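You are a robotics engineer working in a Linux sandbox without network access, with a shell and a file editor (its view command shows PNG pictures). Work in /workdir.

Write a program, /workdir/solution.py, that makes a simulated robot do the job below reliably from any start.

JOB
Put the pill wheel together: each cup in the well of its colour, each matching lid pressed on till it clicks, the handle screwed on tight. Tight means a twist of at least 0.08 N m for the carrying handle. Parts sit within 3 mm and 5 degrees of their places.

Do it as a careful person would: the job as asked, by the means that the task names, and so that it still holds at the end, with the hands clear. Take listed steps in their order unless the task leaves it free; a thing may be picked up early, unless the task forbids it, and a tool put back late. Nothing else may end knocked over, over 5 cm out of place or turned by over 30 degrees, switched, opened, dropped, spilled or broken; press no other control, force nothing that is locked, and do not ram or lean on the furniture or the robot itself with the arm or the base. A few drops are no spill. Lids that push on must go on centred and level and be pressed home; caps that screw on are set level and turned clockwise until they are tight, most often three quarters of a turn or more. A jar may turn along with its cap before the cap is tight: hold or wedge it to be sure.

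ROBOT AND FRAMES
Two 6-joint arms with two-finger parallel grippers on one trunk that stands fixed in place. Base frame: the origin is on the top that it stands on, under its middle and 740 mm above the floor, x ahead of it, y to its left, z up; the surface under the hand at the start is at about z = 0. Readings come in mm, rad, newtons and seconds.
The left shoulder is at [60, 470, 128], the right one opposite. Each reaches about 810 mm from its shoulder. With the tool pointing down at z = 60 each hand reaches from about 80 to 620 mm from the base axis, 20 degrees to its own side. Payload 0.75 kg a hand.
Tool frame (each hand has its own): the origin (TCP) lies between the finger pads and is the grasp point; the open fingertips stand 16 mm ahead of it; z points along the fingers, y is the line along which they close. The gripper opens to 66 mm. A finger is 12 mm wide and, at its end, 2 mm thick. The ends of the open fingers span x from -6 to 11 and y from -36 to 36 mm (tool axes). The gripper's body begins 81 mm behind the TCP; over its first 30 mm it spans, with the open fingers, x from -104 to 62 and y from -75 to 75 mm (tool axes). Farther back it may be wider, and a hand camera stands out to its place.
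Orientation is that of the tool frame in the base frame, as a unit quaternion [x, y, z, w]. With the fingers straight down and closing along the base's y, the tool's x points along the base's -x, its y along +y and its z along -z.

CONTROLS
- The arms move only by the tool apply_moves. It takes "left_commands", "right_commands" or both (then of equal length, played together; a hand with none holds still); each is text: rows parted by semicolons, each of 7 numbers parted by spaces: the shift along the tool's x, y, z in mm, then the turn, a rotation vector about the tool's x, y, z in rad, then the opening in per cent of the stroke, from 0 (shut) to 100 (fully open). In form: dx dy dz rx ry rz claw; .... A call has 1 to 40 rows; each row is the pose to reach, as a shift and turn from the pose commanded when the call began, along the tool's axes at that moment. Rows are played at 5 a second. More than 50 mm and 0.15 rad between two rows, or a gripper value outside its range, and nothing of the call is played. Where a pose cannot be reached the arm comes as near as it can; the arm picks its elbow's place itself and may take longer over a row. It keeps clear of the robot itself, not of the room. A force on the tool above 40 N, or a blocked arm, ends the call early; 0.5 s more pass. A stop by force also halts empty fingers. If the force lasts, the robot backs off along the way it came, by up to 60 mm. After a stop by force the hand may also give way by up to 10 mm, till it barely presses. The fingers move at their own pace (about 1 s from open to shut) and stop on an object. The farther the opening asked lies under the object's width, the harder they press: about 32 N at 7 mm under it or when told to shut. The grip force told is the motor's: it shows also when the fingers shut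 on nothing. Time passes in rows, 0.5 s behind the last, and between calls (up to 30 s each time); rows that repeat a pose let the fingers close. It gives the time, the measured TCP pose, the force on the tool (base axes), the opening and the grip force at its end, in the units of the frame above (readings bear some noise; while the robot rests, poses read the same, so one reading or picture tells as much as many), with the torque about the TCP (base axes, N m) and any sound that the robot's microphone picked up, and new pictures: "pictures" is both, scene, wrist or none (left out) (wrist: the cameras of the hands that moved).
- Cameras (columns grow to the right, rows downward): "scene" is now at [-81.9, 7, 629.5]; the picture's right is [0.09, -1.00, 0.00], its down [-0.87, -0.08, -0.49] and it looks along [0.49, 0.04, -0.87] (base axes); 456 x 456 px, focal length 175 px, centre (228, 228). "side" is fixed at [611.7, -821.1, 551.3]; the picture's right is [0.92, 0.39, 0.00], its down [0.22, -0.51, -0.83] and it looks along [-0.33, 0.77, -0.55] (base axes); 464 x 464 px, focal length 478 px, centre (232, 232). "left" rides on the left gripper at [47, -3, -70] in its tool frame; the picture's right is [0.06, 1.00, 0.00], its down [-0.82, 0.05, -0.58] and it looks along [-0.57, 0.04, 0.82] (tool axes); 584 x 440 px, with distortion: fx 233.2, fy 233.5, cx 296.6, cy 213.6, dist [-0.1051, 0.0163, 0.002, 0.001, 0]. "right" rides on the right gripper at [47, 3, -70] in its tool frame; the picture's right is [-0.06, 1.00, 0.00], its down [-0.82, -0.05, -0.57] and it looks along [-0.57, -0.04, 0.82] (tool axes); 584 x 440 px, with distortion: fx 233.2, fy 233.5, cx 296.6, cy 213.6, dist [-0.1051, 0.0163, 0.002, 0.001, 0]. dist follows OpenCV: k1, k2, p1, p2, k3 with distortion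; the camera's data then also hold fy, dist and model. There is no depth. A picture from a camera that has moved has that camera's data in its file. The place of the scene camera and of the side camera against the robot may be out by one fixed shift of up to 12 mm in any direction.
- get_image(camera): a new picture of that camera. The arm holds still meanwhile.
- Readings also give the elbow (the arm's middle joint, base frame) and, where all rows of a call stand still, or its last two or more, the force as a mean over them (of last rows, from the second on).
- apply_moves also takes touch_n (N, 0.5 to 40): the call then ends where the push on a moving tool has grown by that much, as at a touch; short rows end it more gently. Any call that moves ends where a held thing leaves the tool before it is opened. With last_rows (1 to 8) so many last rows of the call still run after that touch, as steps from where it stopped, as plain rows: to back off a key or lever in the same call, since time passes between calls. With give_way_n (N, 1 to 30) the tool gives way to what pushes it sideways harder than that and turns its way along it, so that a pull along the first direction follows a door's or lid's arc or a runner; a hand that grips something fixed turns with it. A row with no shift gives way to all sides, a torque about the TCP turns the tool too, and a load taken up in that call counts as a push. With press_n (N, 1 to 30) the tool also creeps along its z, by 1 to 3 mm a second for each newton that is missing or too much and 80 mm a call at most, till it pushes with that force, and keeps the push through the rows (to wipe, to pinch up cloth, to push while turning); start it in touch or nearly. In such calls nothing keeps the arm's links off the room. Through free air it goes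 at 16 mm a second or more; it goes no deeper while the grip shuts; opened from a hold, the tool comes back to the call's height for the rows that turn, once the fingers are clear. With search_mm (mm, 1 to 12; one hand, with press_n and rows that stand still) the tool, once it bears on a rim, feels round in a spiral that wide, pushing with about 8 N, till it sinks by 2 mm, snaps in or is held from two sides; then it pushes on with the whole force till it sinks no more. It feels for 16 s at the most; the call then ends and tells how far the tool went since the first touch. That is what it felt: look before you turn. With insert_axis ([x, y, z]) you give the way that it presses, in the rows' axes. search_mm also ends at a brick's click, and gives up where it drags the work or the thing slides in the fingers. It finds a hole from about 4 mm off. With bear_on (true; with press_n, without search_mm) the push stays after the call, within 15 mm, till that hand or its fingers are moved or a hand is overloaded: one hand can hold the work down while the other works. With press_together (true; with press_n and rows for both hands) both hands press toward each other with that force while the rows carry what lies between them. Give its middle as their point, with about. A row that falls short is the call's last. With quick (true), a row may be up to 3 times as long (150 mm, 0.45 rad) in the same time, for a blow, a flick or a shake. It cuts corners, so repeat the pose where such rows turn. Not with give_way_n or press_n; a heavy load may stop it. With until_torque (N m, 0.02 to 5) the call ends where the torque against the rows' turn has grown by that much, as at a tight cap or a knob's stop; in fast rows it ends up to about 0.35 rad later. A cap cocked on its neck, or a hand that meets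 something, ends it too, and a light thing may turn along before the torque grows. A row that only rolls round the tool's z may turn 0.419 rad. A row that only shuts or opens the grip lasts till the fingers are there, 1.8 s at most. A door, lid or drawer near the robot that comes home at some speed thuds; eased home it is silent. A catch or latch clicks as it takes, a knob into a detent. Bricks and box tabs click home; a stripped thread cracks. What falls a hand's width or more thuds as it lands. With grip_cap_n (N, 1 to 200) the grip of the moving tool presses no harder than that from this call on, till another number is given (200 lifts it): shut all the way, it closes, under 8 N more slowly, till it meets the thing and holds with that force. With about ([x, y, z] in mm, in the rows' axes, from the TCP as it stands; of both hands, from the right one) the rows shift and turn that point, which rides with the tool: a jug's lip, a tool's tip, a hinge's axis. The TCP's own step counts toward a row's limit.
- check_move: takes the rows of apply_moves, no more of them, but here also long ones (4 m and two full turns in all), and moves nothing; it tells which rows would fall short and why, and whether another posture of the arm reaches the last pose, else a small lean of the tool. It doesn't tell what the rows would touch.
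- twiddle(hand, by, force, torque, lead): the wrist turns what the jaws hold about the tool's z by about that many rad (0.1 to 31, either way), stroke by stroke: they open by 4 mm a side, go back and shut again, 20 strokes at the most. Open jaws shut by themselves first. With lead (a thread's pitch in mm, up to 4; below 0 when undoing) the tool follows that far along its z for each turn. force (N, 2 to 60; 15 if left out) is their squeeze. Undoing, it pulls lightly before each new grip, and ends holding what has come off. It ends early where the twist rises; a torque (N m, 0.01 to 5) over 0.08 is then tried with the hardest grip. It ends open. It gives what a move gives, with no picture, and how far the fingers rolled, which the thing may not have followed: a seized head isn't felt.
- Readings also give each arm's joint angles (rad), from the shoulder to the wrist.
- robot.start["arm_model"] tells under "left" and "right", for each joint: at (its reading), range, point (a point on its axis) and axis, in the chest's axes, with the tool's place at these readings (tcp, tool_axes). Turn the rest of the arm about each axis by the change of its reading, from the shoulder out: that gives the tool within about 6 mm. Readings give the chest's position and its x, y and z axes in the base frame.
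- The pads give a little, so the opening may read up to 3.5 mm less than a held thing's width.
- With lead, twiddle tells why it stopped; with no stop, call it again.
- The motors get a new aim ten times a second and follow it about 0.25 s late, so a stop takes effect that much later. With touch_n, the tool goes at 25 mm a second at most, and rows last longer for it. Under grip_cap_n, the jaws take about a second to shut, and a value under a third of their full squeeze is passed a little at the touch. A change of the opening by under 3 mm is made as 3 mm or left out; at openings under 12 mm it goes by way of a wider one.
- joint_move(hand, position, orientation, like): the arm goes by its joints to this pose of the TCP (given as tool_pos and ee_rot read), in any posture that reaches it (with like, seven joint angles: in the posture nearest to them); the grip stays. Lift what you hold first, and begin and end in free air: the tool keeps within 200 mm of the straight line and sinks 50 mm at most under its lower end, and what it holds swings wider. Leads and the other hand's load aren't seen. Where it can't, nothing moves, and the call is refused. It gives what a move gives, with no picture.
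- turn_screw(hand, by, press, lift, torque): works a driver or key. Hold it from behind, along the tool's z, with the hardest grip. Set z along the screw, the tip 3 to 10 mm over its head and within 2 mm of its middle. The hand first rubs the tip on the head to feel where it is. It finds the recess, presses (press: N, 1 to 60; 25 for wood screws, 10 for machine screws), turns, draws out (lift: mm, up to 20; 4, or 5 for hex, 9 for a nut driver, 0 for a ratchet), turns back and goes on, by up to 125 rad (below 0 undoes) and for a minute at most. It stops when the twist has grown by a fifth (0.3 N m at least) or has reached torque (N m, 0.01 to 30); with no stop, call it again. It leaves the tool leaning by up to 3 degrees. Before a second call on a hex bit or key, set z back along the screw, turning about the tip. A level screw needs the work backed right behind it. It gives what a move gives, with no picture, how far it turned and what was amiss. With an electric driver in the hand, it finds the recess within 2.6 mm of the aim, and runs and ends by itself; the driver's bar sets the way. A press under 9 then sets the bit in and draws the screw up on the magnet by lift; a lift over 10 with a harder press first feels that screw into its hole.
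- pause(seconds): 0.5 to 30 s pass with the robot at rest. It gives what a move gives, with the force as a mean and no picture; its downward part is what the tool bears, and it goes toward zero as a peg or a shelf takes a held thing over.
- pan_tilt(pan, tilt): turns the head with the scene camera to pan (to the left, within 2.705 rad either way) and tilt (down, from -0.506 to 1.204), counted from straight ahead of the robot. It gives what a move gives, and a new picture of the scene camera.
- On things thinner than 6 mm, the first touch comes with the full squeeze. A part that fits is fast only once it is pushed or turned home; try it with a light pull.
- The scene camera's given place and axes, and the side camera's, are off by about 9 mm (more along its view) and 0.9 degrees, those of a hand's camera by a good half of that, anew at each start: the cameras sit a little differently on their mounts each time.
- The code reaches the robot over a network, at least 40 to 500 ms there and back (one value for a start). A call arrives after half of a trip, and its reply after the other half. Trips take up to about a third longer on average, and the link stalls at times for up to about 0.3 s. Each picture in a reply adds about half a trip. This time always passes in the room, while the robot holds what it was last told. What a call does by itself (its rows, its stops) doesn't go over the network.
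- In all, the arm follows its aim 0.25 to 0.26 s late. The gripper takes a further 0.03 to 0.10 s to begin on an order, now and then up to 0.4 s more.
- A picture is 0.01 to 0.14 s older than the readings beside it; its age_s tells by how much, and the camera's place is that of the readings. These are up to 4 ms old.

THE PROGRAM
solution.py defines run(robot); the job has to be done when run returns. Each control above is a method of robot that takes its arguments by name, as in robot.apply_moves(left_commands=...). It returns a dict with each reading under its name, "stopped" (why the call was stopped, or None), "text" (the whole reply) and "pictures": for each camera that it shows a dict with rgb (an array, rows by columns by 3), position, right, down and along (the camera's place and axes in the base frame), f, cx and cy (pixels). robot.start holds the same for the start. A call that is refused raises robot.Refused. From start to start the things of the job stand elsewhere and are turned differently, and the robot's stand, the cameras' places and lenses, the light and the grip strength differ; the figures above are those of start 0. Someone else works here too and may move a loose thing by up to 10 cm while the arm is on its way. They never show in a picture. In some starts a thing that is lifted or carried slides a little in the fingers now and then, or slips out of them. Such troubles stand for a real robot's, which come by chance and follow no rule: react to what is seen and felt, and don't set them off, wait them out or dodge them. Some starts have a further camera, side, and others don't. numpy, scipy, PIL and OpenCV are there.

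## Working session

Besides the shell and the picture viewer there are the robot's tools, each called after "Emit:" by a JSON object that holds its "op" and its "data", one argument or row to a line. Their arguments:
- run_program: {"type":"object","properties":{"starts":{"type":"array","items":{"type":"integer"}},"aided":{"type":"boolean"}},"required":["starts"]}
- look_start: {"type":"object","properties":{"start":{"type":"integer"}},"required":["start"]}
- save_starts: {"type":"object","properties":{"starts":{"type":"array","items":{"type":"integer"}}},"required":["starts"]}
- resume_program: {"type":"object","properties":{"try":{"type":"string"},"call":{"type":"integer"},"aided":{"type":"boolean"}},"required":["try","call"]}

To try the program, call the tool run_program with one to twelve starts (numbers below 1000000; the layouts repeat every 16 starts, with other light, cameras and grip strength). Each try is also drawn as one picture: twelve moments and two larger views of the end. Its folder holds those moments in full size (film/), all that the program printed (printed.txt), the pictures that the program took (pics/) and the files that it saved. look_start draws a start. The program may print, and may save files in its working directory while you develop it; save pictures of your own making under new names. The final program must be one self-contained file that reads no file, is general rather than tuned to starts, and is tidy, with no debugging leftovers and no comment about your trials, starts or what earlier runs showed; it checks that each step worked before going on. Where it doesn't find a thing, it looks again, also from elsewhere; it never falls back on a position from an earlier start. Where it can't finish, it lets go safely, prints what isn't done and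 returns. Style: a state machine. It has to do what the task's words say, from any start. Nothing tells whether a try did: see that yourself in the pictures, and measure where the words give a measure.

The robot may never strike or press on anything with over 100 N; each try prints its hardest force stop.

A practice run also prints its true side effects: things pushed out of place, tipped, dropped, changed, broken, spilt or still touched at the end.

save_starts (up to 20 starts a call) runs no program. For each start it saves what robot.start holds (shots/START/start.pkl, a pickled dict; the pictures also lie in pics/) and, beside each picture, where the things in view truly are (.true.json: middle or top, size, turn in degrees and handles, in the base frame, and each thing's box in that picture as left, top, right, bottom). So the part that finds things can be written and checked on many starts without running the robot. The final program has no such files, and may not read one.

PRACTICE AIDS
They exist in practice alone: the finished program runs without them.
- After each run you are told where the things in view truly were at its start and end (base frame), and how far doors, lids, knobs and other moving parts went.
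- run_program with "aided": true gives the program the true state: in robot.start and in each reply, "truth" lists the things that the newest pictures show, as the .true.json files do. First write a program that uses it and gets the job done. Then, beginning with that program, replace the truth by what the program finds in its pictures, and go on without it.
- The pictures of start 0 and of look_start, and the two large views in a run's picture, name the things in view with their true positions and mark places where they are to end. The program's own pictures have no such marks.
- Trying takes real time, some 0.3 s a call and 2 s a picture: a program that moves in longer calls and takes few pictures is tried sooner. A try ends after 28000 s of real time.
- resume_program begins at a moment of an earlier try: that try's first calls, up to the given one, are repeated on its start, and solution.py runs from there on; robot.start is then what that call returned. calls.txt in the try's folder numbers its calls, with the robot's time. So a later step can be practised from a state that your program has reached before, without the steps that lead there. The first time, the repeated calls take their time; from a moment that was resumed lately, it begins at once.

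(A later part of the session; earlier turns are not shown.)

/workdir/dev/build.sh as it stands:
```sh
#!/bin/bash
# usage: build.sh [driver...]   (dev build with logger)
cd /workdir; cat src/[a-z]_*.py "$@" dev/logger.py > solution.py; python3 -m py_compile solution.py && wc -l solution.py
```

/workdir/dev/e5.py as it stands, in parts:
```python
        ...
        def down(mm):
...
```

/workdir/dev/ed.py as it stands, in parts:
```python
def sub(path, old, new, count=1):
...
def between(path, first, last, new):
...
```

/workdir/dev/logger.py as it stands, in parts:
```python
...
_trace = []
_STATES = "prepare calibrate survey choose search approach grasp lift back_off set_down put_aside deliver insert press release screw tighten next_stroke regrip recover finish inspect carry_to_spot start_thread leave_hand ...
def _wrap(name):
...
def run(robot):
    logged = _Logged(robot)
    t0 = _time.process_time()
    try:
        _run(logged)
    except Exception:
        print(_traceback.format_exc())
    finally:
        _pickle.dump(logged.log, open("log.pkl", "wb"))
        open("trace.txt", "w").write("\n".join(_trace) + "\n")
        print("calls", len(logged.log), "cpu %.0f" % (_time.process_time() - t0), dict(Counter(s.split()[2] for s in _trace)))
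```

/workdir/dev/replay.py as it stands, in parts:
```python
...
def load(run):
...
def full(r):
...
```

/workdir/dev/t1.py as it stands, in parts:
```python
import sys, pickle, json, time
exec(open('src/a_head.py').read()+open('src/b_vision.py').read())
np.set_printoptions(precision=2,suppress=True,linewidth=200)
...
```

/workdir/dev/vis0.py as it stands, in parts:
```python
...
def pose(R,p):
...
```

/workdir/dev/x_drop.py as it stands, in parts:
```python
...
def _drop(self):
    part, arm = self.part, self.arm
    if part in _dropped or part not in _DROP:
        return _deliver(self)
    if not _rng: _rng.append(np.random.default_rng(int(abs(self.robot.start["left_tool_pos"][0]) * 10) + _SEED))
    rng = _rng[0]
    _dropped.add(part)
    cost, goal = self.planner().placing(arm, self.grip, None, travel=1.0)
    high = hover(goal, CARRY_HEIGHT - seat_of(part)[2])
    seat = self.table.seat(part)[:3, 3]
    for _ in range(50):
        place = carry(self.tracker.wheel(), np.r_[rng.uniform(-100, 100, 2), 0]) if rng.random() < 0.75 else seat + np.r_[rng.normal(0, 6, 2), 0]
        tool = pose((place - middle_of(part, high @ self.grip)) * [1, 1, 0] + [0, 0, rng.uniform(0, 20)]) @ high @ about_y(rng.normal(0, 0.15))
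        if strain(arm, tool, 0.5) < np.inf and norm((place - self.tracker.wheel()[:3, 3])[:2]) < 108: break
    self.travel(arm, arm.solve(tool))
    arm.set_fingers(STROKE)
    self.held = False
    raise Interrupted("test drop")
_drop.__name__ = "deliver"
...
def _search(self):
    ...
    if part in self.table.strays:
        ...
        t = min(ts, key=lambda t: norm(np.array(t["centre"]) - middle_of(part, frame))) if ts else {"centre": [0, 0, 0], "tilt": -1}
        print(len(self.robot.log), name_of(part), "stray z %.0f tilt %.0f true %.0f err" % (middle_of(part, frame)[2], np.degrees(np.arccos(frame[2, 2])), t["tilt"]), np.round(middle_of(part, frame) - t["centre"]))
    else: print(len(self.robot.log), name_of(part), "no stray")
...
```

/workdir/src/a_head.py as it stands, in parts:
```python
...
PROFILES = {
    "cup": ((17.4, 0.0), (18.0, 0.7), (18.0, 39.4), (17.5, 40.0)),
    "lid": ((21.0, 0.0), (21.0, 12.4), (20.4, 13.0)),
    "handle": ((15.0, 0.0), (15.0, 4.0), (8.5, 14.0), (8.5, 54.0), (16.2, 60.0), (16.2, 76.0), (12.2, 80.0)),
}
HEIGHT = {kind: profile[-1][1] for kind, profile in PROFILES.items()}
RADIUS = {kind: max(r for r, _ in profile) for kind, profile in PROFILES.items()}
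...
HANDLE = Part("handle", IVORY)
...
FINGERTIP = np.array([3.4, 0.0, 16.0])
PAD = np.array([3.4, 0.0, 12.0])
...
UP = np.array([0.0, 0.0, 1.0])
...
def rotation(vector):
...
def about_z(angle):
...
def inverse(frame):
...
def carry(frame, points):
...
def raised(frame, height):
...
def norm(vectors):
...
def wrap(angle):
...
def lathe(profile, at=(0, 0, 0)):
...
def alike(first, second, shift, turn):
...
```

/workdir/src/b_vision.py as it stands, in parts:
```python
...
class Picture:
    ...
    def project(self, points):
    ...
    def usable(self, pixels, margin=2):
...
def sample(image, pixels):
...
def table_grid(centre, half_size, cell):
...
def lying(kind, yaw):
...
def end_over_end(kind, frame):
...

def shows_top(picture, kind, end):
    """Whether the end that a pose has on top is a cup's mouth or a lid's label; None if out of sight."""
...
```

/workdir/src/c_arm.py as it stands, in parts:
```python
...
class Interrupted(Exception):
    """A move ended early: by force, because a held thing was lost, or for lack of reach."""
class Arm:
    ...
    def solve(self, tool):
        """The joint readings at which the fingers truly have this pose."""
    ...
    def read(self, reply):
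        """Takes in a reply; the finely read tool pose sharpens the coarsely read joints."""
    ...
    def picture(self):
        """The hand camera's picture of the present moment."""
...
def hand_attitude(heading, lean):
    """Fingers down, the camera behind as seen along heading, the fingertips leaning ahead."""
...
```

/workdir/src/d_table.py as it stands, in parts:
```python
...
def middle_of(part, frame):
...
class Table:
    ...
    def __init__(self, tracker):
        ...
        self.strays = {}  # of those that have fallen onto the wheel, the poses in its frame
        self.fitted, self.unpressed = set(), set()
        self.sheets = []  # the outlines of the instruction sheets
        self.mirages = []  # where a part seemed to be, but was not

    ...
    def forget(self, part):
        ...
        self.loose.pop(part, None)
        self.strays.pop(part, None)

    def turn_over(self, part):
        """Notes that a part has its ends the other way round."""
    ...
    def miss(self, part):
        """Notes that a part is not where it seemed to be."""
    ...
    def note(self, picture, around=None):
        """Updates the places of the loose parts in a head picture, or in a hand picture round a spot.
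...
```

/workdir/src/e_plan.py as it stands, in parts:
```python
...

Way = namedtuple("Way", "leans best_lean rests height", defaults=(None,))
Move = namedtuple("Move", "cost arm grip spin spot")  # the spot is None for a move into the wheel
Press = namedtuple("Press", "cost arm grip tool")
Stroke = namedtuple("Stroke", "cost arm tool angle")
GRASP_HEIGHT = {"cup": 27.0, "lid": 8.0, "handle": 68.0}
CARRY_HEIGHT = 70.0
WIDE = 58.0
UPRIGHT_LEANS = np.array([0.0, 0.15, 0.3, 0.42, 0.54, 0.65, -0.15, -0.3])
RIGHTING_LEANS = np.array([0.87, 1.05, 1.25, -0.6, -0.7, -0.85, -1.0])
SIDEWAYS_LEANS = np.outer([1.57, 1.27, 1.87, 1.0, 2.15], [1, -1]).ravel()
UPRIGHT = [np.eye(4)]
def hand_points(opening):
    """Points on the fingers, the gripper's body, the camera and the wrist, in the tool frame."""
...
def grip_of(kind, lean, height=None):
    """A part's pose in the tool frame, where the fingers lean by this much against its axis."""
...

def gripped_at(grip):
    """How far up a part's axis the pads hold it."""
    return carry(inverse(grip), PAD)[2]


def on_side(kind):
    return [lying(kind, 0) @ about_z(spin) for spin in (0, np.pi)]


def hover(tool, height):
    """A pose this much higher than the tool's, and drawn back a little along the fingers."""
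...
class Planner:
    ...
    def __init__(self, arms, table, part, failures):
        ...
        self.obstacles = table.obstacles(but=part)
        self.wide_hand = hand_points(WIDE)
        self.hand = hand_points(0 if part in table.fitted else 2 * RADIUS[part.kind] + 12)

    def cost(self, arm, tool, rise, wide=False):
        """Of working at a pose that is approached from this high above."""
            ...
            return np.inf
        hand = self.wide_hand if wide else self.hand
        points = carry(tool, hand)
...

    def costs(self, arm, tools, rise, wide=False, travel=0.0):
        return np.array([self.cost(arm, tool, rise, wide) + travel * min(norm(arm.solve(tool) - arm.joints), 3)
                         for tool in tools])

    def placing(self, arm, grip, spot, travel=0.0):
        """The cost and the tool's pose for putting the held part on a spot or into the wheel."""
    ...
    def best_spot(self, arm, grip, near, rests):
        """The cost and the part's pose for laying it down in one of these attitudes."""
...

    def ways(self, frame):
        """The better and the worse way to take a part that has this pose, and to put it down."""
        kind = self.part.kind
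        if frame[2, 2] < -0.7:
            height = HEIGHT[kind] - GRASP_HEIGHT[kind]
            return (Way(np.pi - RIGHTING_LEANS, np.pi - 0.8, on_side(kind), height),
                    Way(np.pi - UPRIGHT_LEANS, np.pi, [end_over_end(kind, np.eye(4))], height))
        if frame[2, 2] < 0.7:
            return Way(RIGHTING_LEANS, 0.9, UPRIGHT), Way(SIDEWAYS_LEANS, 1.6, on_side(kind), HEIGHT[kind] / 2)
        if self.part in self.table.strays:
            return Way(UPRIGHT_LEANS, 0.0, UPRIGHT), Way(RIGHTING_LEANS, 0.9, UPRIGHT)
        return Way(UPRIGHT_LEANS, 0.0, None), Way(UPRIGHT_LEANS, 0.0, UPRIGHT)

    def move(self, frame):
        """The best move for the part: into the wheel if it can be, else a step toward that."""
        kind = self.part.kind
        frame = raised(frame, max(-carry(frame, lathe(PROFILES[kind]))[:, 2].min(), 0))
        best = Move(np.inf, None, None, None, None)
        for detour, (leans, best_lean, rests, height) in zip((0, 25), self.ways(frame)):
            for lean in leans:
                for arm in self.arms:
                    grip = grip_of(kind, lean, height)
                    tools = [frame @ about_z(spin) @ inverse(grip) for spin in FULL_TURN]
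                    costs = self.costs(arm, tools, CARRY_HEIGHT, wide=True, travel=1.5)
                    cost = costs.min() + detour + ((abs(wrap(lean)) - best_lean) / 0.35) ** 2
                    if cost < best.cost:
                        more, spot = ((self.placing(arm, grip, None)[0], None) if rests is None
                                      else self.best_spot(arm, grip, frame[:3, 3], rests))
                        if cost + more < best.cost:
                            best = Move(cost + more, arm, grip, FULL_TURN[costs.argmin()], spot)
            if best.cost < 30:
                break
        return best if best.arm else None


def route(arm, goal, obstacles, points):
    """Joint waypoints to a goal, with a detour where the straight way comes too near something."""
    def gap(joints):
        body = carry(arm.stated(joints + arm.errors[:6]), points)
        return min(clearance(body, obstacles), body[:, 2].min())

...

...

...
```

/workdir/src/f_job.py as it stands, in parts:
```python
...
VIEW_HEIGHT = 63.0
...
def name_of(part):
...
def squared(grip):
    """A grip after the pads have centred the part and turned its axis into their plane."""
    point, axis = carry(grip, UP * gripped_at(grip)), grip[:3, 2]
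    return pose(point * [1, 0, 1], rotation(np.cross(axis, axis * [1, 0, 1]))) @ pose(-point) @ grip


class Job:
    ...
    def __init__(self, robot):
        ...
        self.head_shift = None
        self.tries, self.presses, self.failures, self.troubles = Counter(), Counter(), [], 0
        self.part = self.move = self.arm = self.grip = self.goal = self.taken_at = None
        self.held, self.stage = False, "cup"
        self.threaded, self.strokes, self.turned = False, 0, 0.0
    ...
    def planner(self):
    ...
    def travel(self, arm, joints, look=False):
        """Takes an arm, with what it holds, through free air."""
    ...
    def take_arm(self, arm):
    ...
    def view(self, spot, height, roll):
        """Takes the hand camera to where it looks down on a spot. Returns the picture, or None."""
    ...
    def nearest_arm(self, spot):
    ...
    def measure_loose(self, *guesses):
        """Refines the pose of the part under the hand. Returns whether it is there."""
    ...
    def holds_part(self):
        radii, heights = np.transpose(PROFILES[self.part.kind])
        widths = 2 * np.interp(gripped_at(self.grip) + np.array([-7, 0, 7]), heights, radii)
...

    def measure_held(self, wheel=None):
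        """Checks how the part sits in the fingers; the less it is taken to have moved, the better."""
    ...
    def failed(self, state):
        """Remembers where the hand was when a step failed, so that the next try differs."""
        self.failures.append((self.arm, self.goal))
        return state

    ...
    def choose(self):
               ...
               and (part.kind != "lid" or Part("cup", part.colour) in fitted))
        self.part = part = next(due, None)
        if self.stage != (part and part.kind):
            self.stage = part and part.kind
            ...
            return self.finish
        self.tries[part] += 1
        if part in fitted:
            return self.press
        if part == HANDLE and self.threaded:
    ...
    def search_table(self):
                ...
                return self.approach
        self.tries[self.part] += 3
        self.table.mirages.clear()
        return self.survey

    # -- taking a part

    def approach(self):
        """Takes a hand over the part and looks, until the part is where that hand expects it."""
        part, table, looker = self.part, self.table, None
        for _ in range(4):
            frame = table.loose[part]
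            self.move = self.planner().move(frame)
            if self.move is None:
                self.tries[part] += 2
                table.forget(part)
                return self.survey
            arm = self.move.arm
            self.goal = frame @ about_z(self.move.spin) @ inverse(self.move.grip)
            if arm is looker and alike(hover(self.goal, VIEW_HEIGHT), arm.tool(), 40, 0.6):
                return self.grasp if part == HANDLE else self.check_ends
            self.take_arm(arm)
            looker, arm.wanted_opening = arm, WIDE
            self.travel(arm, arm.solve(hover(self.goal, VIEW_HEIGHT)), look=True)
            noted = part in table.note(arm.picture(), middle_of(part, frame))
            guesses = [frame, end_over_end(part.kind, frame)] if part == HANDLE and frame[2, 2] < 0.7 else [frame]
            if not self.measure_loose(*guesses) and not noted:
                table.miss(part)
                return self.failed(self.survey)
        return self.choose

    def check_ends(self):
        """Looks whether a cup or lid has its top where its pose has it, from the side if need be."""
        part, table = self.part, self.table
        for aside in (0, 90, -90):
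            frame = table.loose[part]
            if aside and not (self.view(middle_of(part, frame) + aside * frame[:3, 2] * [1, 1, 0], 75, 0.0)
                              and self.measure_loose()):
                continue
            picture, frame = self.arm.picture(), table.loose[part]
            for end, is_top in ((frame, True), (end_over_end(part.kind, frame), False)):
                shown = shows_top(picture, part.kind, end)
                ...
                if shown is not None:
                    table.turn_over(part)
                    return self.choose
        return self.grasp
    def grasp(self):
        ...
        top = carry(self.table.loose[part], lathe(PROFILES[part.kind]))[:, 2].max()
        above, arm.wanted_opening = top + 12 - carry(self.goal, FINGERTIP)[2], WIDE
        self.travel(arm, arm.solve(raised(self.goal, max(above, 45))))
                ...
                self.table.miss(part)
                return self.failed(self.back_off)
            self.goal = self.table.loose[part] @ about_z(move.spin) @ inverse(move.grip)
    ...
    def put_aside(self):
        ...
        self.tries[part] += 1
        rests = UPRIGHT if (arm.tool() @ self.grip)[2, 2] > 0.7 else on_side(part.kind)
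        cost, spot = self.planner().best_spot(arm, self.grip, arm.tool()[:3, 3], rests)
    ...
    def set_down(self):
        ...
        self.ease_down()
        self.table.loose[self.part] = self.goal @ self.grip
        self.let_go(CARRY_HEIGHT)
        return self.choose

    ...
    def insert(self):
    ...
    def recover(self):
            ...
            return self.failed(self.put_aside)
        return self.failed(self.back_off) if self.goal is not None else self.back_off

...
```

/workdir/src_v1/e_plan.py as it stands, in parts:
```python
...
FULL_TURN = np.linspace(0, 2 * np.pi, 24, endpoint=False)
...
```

View /tmp/a.png

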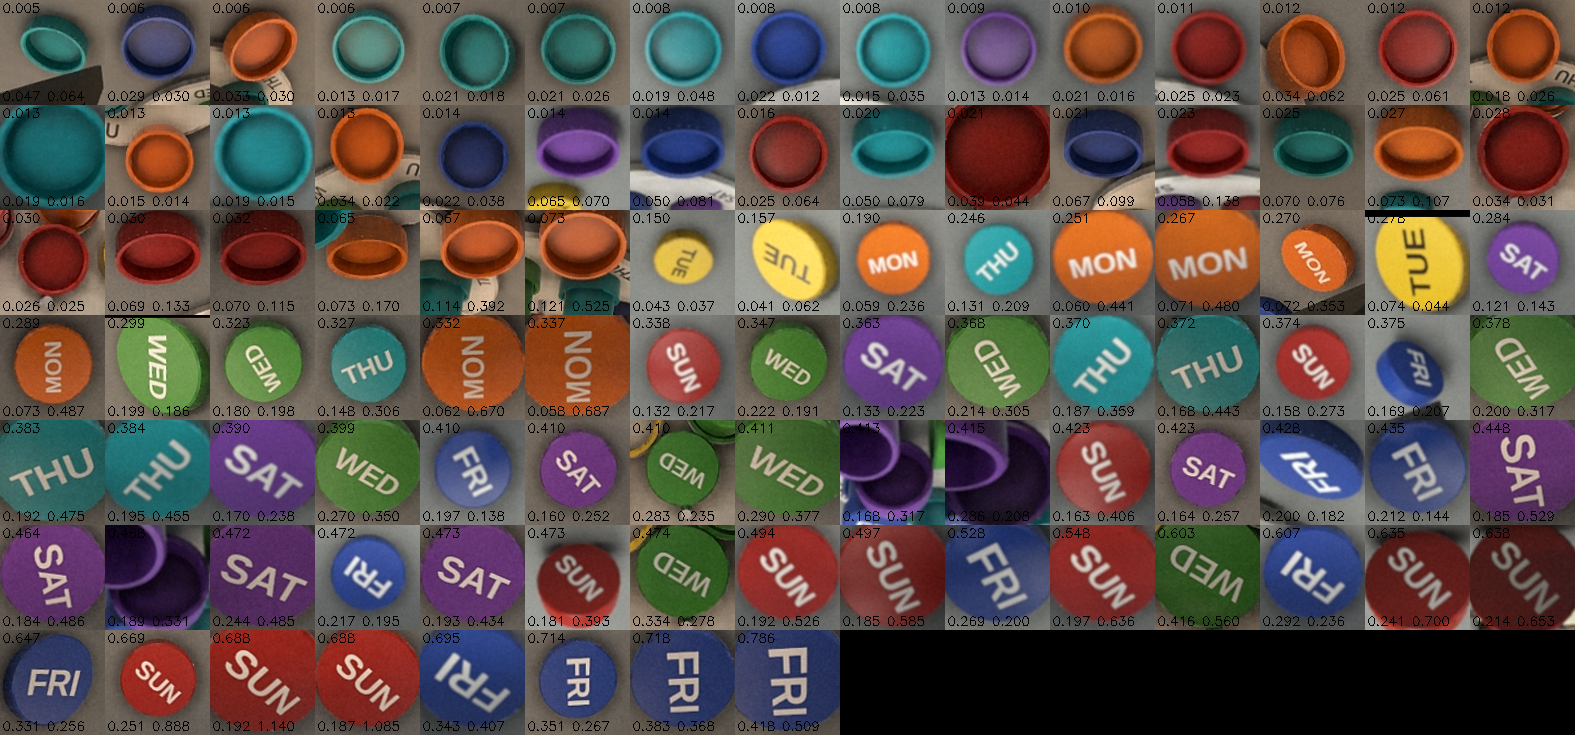

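```bash
cd /workdir && python3 - <<'E'
import sys; sys.path.insert(0,'dev')
from ed import *
s=open('src/b_vision.py').read()
s=s[:s.index('def shows_top(')]+'''def shows_top(picture, kind, frame):
    """Whether the end that a pose has on top is a cup's mouth or a lid's label; None if in doubt."""
    end, grid = frame @ pose(UP * HEIGHT[kind]), table_grid((0, 0), 17, 1.0)
    radius, sight = norm(grid), (picture.frame - end)[:3, 3]
    pixels = picture.project(carry(end, np.dstack([grid, np.zeros_like(radius)])))
    if sight @ end[:3, 2] < 0.45 * norm(sight) or not picture.usable(pixels[radius < 17]).all():
        return None
    face = cv2.GaussianBlur(sample(picture.rgb, pixels), (0, 0), 0.7)
    if kind == "cup":  # a mouth has its rim brighter than its middle
        sign, low, high = np.median(norm(face)[np.abs(radius - 16.3) < 0.6]), 1.25, 1.6
    else:  # a label has thin strokes
        disc = cv2.getStructuringElement(cv2.MORPH_ELLIPSE, (7, 7))
        strokes = cv2.morphologyEx(face, cv2.MORPH_CLOSE, disc) - cv2.morphologyEx(face, cv2.MORPH_OPEN, disc)
        sign, low, high = norm(strokes)[radius < 8].mean(), 0.05, 0.09
    sign /= np.median(norm(face)[radius < 10]) + 1
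    return None if low < sign < high else sign >= high
'''
open('src/b_vision.py','w').write(s)
sub('f_job.py','return self.grasp if part == HANDLE else self.check_ends','return self.grasp if self.ends_checked else self.check_ends')
sub('f_job.py','''        part, table = self.part, self.table
        for aside in (0, 90, -90):''','''        part, table, self.ends_checked = self.part, self.table, True
        for aside in (0, 90, -90):''')
sub('f_job.py','''                    table.turn_over(part)
                    return self.choose''','''                    table.turn_over(part)
                    return self.approach''')
sub('f_job.py','''        self.tries[part] += 1
        if part in fitted:''','''        self.tries[part] += 1
        self.ends_checked = part == HANDLE
        if part in fitted:''')
sub('f_job.py','self.held, self.stage = False, "cup"','self.held, self.ends_checked, self.stage = False, False, "cup"')
E
python3 dev/show.py 028_start51 /tmp/a1.png 3 1.5 135 && python3 dev/show.py 028_start52 /tmp/a2.png 4 1 144 145 173 175 && python3 -c "
import cv2,numpy as np
a=cv2.imread('/tmp/a1.png');b=cv2.imread('/tmp/a2.png');a=a[:456,:684];print(a.shape,b.shape)
b=b[:,:1752]
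M=np.zeros((456+b.shape[0],b.shape[1],3),np.uint8);M[:456,:684]=a;M[456:]=b;cv2.imwrite('/tmp/a.png',M)"
```

```text
(456, 684, 3) (456, 2336, 3)
```

View /tmp/a.png

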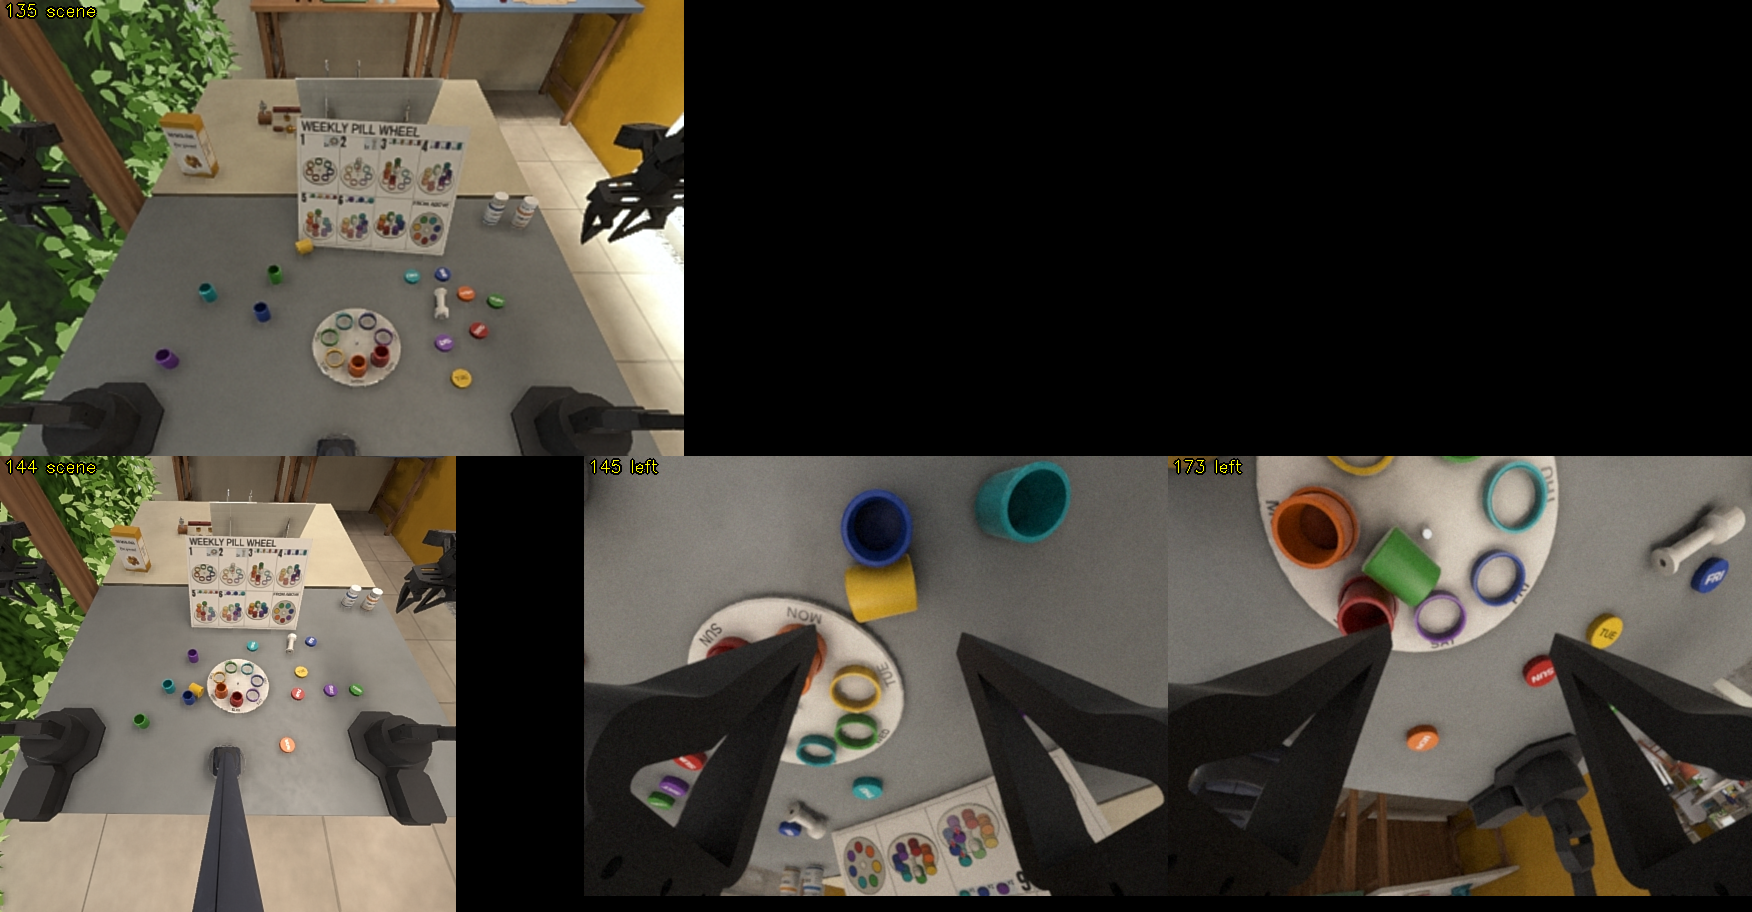

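```bash
cd /workdir && python3 - <<'E'
import sys; sys.path.insert(0,'dev')
from ed import *
sub('e_plan.py','''Way = namedtuple("Way", "leans best_lean rests height", defaults=(None,))
Move = namedtuple("Move", "cost arm grip spin spot")  # the spot is None for a move into the wheel
''','''Way = namedtuple("Way", "cost grip rests")  # the attitudes to lay a part down in; None for the wheel
Move = namedtuple("Move", "cost arm grip opening spin spot")  # the spot is None for the wheel
''')
sub('e_plan.py','''def gripped_at(grip):
    """How far up a part's axis the pads hold it."""
    return carry(inverse(grip), PAD)[2]


def on_side(kind):
    return [lying(kind, 0) @ about_z(spin) for spin in (0, np.pi)]
''','''def grip_by_ends(kind, side):
    """A part's pose in the tool frame, where it hangs between the pads by the top of its two ends."""
    tool = pose(UP * (2 * RADIUS[kind] - 7)) @ hand_attitude(side * np.pi / 2, 0) @ pose(-PAD)
    return inverse(tool) @ lying(kind, 0)


def by_ends(grip):
    return abs(grip[1, 2]) > 0.7


def gripped_at(grip):
    """How far up a part's axis the pads hold it."""
    return carry(inverse(grip), PAD)[2]


def widths(kind, grip):
    """How wide a part is between the pads, and next to them."""
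    radii, heights = np.transpose(PROFILES[kind])
    across = 2 * np.interp(gripped_at(grip) + np.array([-7, 0, 7]), heights, radii)
    return np.full(3, HEIGHT[kind]) if by_ends(grip) else across


def on_side(kind, grip):
    """The attitudes in which a part that is held so may be laid on its side."""
    return [lying(kind, 0) @ about_z(spin) for spin in ((0, 0.4, -0.4) if by_ends(grip) else (0, np.pi))]
''')
sub('e_plan.py','''        self.wide_hand = hand_points(WIDE)
''','')
sub('e_plan.py','def cost(self, arm, tool, rise, wide=False):','def cost(self, arm, tool, rise, hand=None):')
sub('e_plan.py','hand = self.wide_hand if wide else self.hand','hand = self.hand if hand is None else hand')
sub('e_plan.py','''    def costs(self, arm, tools, rise, wide=False, travel=0.0):
        return np.array([self.cost(arm, tool, rise, wide) +''','''    def costs(self, arm, tools, rise, hand=None, travel=0.0):
        return np.array([self.cost(arm, tool, rise, hand) +''')
between('e_plan.py','    def ways(self, frame):','def route(','''    def ways(self, frame):
        """The ways to take a part that has this pose, and to put it down.

        One that is upside down is first laid on its side, and then stood up. A move that only
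        takes a part elsewhere counts as a detour.
        """
        kind = self.part.kind
        detour = 90 if self.part in self.table.laid_down else 28

        def leaning(cost, leans, best_lean, rests, height=None):
            return [Way(cost + ((abs(wrap(lean)) - best_lean) / 0.35) ** 2, grip_of(kind, lean, height), rests)
                    for lean in leans]

        sideways = on_side(kind, grip_of(kind, 0))
        if frame[2, 2] < -0.7:
            height = HEIGHT[kind] - GRASP_HEIGHT[kind]
            return (leaning(0, np.pi - RIGHTING_LEANS, np.pi - 0.8, sideways, height)
                    + leaning(detour, np.pi - UPRIGHT_LEANS, np.pi, [end_over_end(kind, np.eye(4))], height))
        if frame[2, 2] < 0.7:
            grips = [grip_by_ends(kind, side) for side in (-1, 1) if kind != "handle"]
            return (leaning(0, RIGHTING_LEANS, 0.9, UPRIGHT)
                    + leaning(detour, SIDEWAYS_LEANS, 1.6, sideways, HEIGHT[kind] / 2)
                    + [Way(0.6 * detour, grip, on_side(kind, grip)) for grip in grips])
        if self.part in self.table.strays:
            return leaning(0, np.r_[UPRIGHT_LEANS, RIGHTING_LEANS], 0.0, UPRIGHT)
        return leaning(0, UPRIGHT_LEANS, 0.0, None) + leaning(detour, UPRIGHT_LEANS, 0.0, UPRIGHT)

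    def move(self, frame):
        """The best move for the part: into the wheel if it can be, else a step toward that."""
        kind = self.part.kind
        frame = raised(frame, max(-carry(frame, lathe(PROFILES[kind]))[:, 2].min(), 0))
        best, least = None, np.inf
        for narrow, (cost, grip, rests), arm in product((False, True), self.ways(frame), self.arms):
            cost += 6 * narrow
            if cost >= least:
                continue
            opening = widths(kind, grip).max() + 10 if narrow else WIDE
            tools = [frame @ about_z(spin) @ inverse(grip) for spin in FULL_TURN]
            costs = cost + self.costs(arm, tools, CARRY_HEIGHT, hand_points(opening), travel=1.5)
            if costs.min() >= least:
                continue
            more, spot = ((self.placing(arm, grip, None)[0], None) if rests is None
                          else self.best_spot(arm, grip, frame[:3, 3], rests))
            if costs.min() + more < least:
                least = costs.min() + more
                best = Move(least, arm, grip, opening, FULL_TURN[costs.argmin()], spot)
        return best


''')
sub('d_table.py','''        self.fitted, self.unpressed = set(), set()
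''','''        self.laid_down = set()  # those that lie on a spot chosen for them
        self.fitted, self.unpressed = set(), set()
''')
sub('d_table.py','''        self.strays.pop(part, None)
''','''        self.strays.pop(part, None)
        self.laid_down.discard(part)
''')
sub('f_job.py','''    """A grip after the pads have centred the part and turned its axis into their plane."""
    point, axis = carry(grip, UP * gripped_at(grip)), grip[:3, 2]
    return pose(point * [1, 0, 1], rotation(np.cross(axis, axis * [1, 0, 1]))) @ pose(-point) @ grip
''','''    """A grip after the pads have centred the part and squared it up."""
    point, axis = carry(grip, UP * gripped_at(grip)), grip[:3, 2]
    square = axis * ([0, 1, 0] if by_ends(grip) else [1, 0, 1])
    return pose(point * [1, 0, 1], rotation(np.cross(axis, square))) @ pose(-point) @ grip
''')
between('f_job.py','        radii, heights = np.transpose(PROFILES[self.part.kind])','    def measure_held','''        expected = widths(self.part.kind, self.grip)
        return expected.min() - 5.5 < self.arm.opening < expected.max() + 2.5

''')
sub('f_job.py','on_side(part.kind)','on_side(part.kind, self.grip)')
sub('f_job.py','''        self.table.loose[self.part] = self.goal @ self.grip
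''','''        self.table.loose[self.part] = self.goal @ self.grip
        self.table.laid_down.add(self.part)
''')
between('f_job.py','    def approach(self):','    def check_ends','''    def approach(self):
        """Takes a hand over the part and looks, until the part is where that hand expects it."""
        part, table, looker = self.part, self.table, None
        for _ in range(4):
            frame = table.loose[part]
            middle = middle_of(part, frame)
            self.move = move = self.planner().move(frame)
            if move:
                self.goal = frame @ about_z(move.spin) @ inverse(move.grip)
                if move.arm is looker and alike(hover(self.goal, VIEW_HEIGHT), looker.tool(), 40, 0.6):
                    return self.grasp if self.ends_checked else self.check_ends
                self.take_arm(move.arm)
                move.arm.wanted_opening = WIDE
                self.travel(move.arm, move.arm.solve(hover(self.goal, VIEW_HEIGHT)), look=True)
            elif looker:
                return self.postpone
            else:
                self.take_arm(self.nearest_arm(middle))
                if not self.view(middle, 100, 0.0):
                    return self.postpone
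            looker, noted = self.arm, part in table.note(self.arm.picture(), middle)
            guesses = [frame, end_over_end(part.kind, frame)] if part == HANDLE and frame[2, 2] < 0.7 else [frame]
            if not self.measure_loose(*guesses) and not noted:
                table.miss(part)
                return self.failed(self.survey)
        return self.choose

    def postpone(self):
        """Leaves a part that can't be found or taken now until the others of its kind are done."""
        self.setbacks[self.part] += 1
        self.tries[self.part] += 3
        return self.survey

''')
sub('f_job.py','above, arm.wanted_opening = top + 12 - carry(self.goal, FINGERTIP)[2], WIDE','above, arm.wanted_opening = top + 12 - carry(self.goal, FINGERTIP)[2], move.opening')
sub('f_job.py','''        self.tries[self.part] += 3
        self.table.mirages.clear()
        return self.survey
''','''        self.table.mirages.clear()
        return self.postpone
''')
sub('f_job.py','''        self.part = part = next(due, None)
''','''        self.part = part = min(due, key=lambda part: (list(PROFILES).index(part.kind), self.setbacks[part]), default=None)
''')
sub('f_job.py','''        self.tries, self.presses, self.failures, self.troubles = Counter(), Counter(), [], 0
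''','''        self.tries, self.setbacks, self.presses = Counter(), Counter(), Counter()
        self.failures, self.troubles = [], 0
''')
sub('f_job.py','''        self.failures.append((self.arm, self.goal))
        return state''','''        if self.goal is not None:
            self.failures.append((self.arm, self.goal))
        return state''')
sub('f_job.py','return self.failed(self.back_off) if self.goal is not None else self.back_off','return self.failed(self.back_off)')
E
sed -i 's/ search_table check_ends"/ search_table check_ends postpone"/' dev/logger.py dev/diag.py
python3 dev/t11.py 1 40 any 2>&1 | tail -4; python3 dev/t11.py 1 30 lying 2>&1 | tail -3; python3 dev/t11.py 1 30 handle 2>&1 | tail -3; cat dev/t11.py; python3 dev/show.py 028_start52 /tmp/a.png 4 1.5 233 235 250 252 730 732 797 799
```

```text
  File "/workdir/dev/replay.py", line 5, in load
    L=pickle.load(open(f'/workdir/runs/{run}/log.pkl','rb'))
                  ~~~~^^^^^^^^^^^^^^^^^^^^^^^^^^^^^^^^^^^^^
FileNotFoundError: [Errno 2] No such file or directory: '/workdir/runs/023_start39/log.pkl'
    L=pickle.load(open(f'/workdir/runs/{run}/log.pkl','rb'))
                  ~~~~^^^^^^^^^^^^^^^^^^^^^^^^^^^^^^^^^^^^^
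FileNotFoundError: [Errno 2] No such file or directory: '/workdir/runs/023_start39/log.pkl'
    L=pickle.load(open(f'/workdir/runs/{run}/log.pkl','rb'))
                  ~~~~^^^^^^^^^^^^^^^^^^^^^^^^^^^^^^^^^^^^^
FileNotFoundError: [Errno 2] No such file or directory: '/workdir/runs/023_start39/log.pkl'
"""planner Monte-Carlo: t11.py seed count kind"""
exec(open('dev/lib.py').read())
import time,json
sys.path.insert(0,'dev'); from replay import *
NAME={'cup':'pill cup','lid':'pill cup lid','handle':'carrying handle'}
rng=np.random.default_rng(int(sys.argv[1])); mode=sys.argv[3]
R=Replay('023_start39'); LAY=[]
for s in range(16):
    st=pickle.load(open(f'shots/{s}/start.pkl','rb')); th=json.load(open(f'shots/{s}/pics/000_scene.true.json'))['things']
    w=[t for t in th if t['name']=='pill wheel'][0]; W=pose([*w['centre'][:2],0])@about_z(np.radians(w['yaw']-90))
    LAY.append((th,W,find_sheets(Picture(st['pictures']['scene']),W)))
costs=[];t0=time.time()
for n in range(int(sys.argv[2])):
    s=rng.integers(16); th,W,sheets=LAY[s]; job=Job(R); tb=job.table; tb.sheets=sheets
    for a in job.arms: a.joints=PARKED.copy(); a.errors[:6]=rng.normal(size=6)*[0.03,0.012,0.012,0.04,0.035,0.02]
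    for part in PARTS:
        t=[t for t in th if t['name']==NAME[part.kind]][max(part.colour,0)]
        tb.loose[part]=pose([*t['centre'][:2],0])@(lying('handle',np.radians(t['yaw'])) if part==HANDLE else np.eye(4))
    part=HANDLE if mode=='handle' else PARTS[rng.integers(7)] if mode=='lying' else PARTS[rng.integers(15)]
    for q in PARTS[:PARTS.index(part)]: tb.fitted.add(q); tb.loose.pop(q)
    job.tracker.place_wheel(W)
    def shift():
        a=rng.uniform(0,7); return np.array([np.cos(a),np.sin(a),0])*rng.uniform(30,100)
    for _ in range(200):
        if mode=='wheel':
            W2=pose(shift())@W@about_z(rng.uniform(-0.6,0.6)); c=W2[:3,3]
            if min(norm((middle_of(q,f)-c)[:2])-(25 if q==HANDLE else 0) for q,f in tb.loose.items())>135 and norm(c)>170: job.tracker.place_wheel(W2); break
        else:
            c=middle_of(part,tb.loose[part])*[1,1,0]+shift()
            f=pose(c)@(lying(part.kind,rng.uniform(0,7)) if part==HANDLE or mode=='lying' else np.eye(4))
            if clearance(carry(f,lathe(PROFILES[part.kind])),tb.obstacles(but=part))>15 and 20<c[0]<620 and abs(c[1])<580: tb.loose[part]=f; break
    job.part=part; txt=''; ok=False; f0=tb.loose[part]; worst=0
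    for k in range(5):
        m=job.planner().move(tb.loose[part])
        if not m: txt+='NONE'; break
        txt+='%s%d/%d'%(m.arm.name[0],round(np.degrees(np.arctan2(-m.grip[0,2],-m.grip[2,2])*-1)),m.cost); worst=max(worst,m.cost)
        if m.spot is None: ok=True; break
        txt+='>'; tb.loose[part]=job.planner().placing(m.arm,m.grip,m.spot)[1]@m.grip
    if ok and part==HANDLE: tb.loose.pop(part); st=job.planner().best_stroke(); ok=st.cost<np.inf; txt+=' stroke %.1f'%st.angle
    if ok and part.kind=='lid': tb.loose.pop(part); tb.fitted.add(part); p=job.planner().best_press(); ok=p.cost<np.inf; txt+=' press %.0f'%p.cost
    costs.append(worst if ok else 999)
    if not ok or worst>70: print(s,name_of(part),middle_of(part,f0)[:2].round(),'dir',f0[:2,2],'W',job.tracker.wheel()[:2,3].round(),txt)
costs=np.array(costs); print(mode,'fail',(costs==999).sum(),'of',len(costs),np.percentile(costs,[50,75,90]),'%.0fs'%(time.time()-t0))
```

View /tmp/a.png

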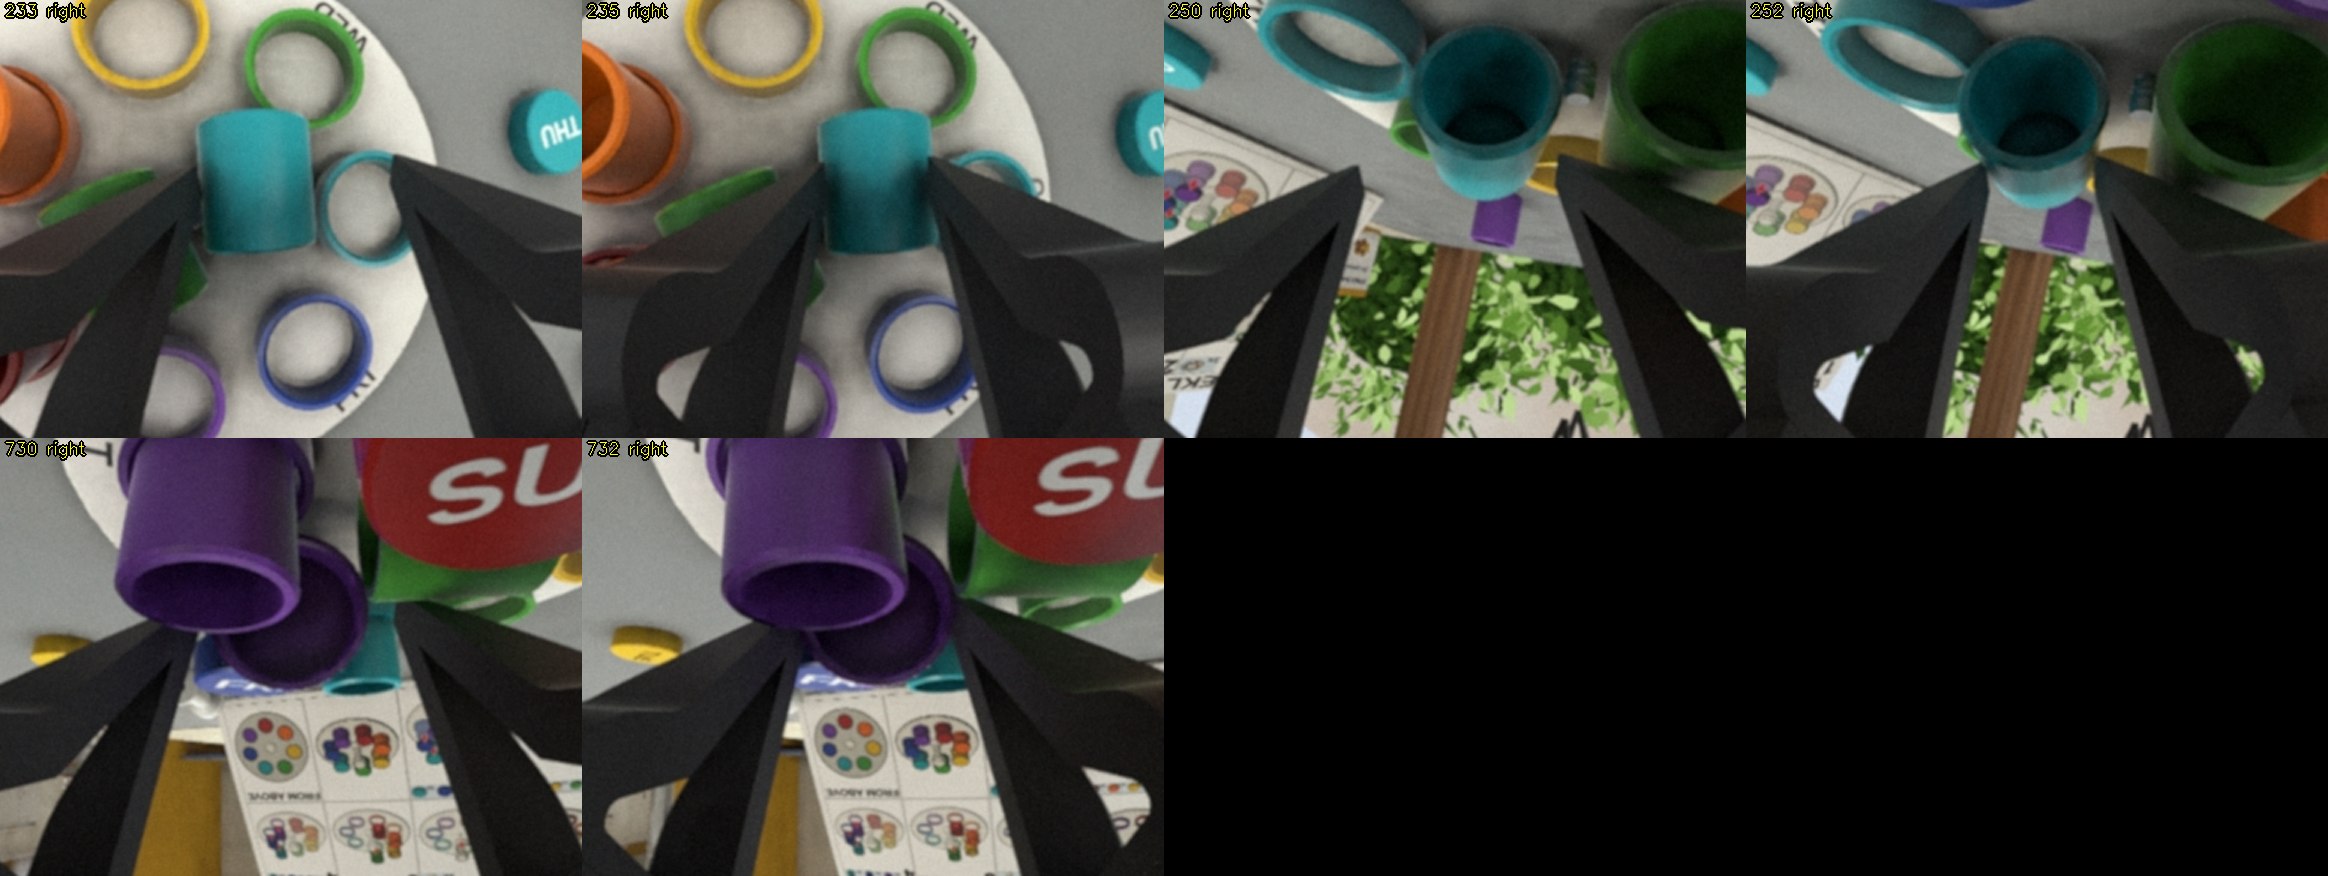

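```bash
cd /workdir && sed -i "s/R=Replay('023_start39')/R=Replay('018_start3')/" dev/t11.py && sed -i "s/txt+='>'; tb.loose\[part\]/txt+='>'; tb.laid_down.add(part); tb.loose[part]/" dev/t11.py && (python3 dev/t11.py 1 100 any 2>&1 | tail -4; python3 dev/t11.py 1 40 handle 2>&1 | tail -5) & (cd /workdir; sleep 1; python3 dev/t11.py 1 60 lying 2>&1 | tail -4); wait
cd /workdir; python3 - <<'E'
s=open('dev/logger.py').read()
s=s.replace('''        _pickle.dump(logged.log, open("log.pkl", "wb"))
''','''        for k in range(0, len(logged.log), 80): _pickle.dump(logged.log[k:k + 80], open("log%03d.pkl" % (k // 80), "wb"))
''')
open('dev/logger.py','w').write(s)
s=open('dev/replay.py').read()
s=s.replace('''    L=pickle.load(open(f'/workdir/runs/{run}/log.pkl','rb'))
''','''    import glob
    L=[e for f in sorted(glob.glob(f'/workdir/runs/{run}/log*.pkl')) for e in pickle.load(open(f,'rb'))]
''')
open('dev/replay.py','w').write(s)
s=open('dev/x_drop.py').read()
s=s.replace('''    raise Interrupted("test drop")''','''    return self.recover''').replace("    self.held = False\n","    self.held = False; self.troubles -= 1\n")
s=s.replace('''        print(len(self.robot.log), name_of(part), "stray z''','''        if ts: print(len(self.robot.log), name_of(part), "stray z''')
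open('dev/x_drop.py','w').write(s)
E
bash dev/build.sh dev/x_drop.py
```

```text
any fail 0 of 100 [ 2.8  5.3 10.3] 28s
lying fail 0 of 60 [13.1 21.6 25.6] 58s
handle fail 0 of 40 [ 9.3 15.  33.1] 31s
2041 solution.py
```

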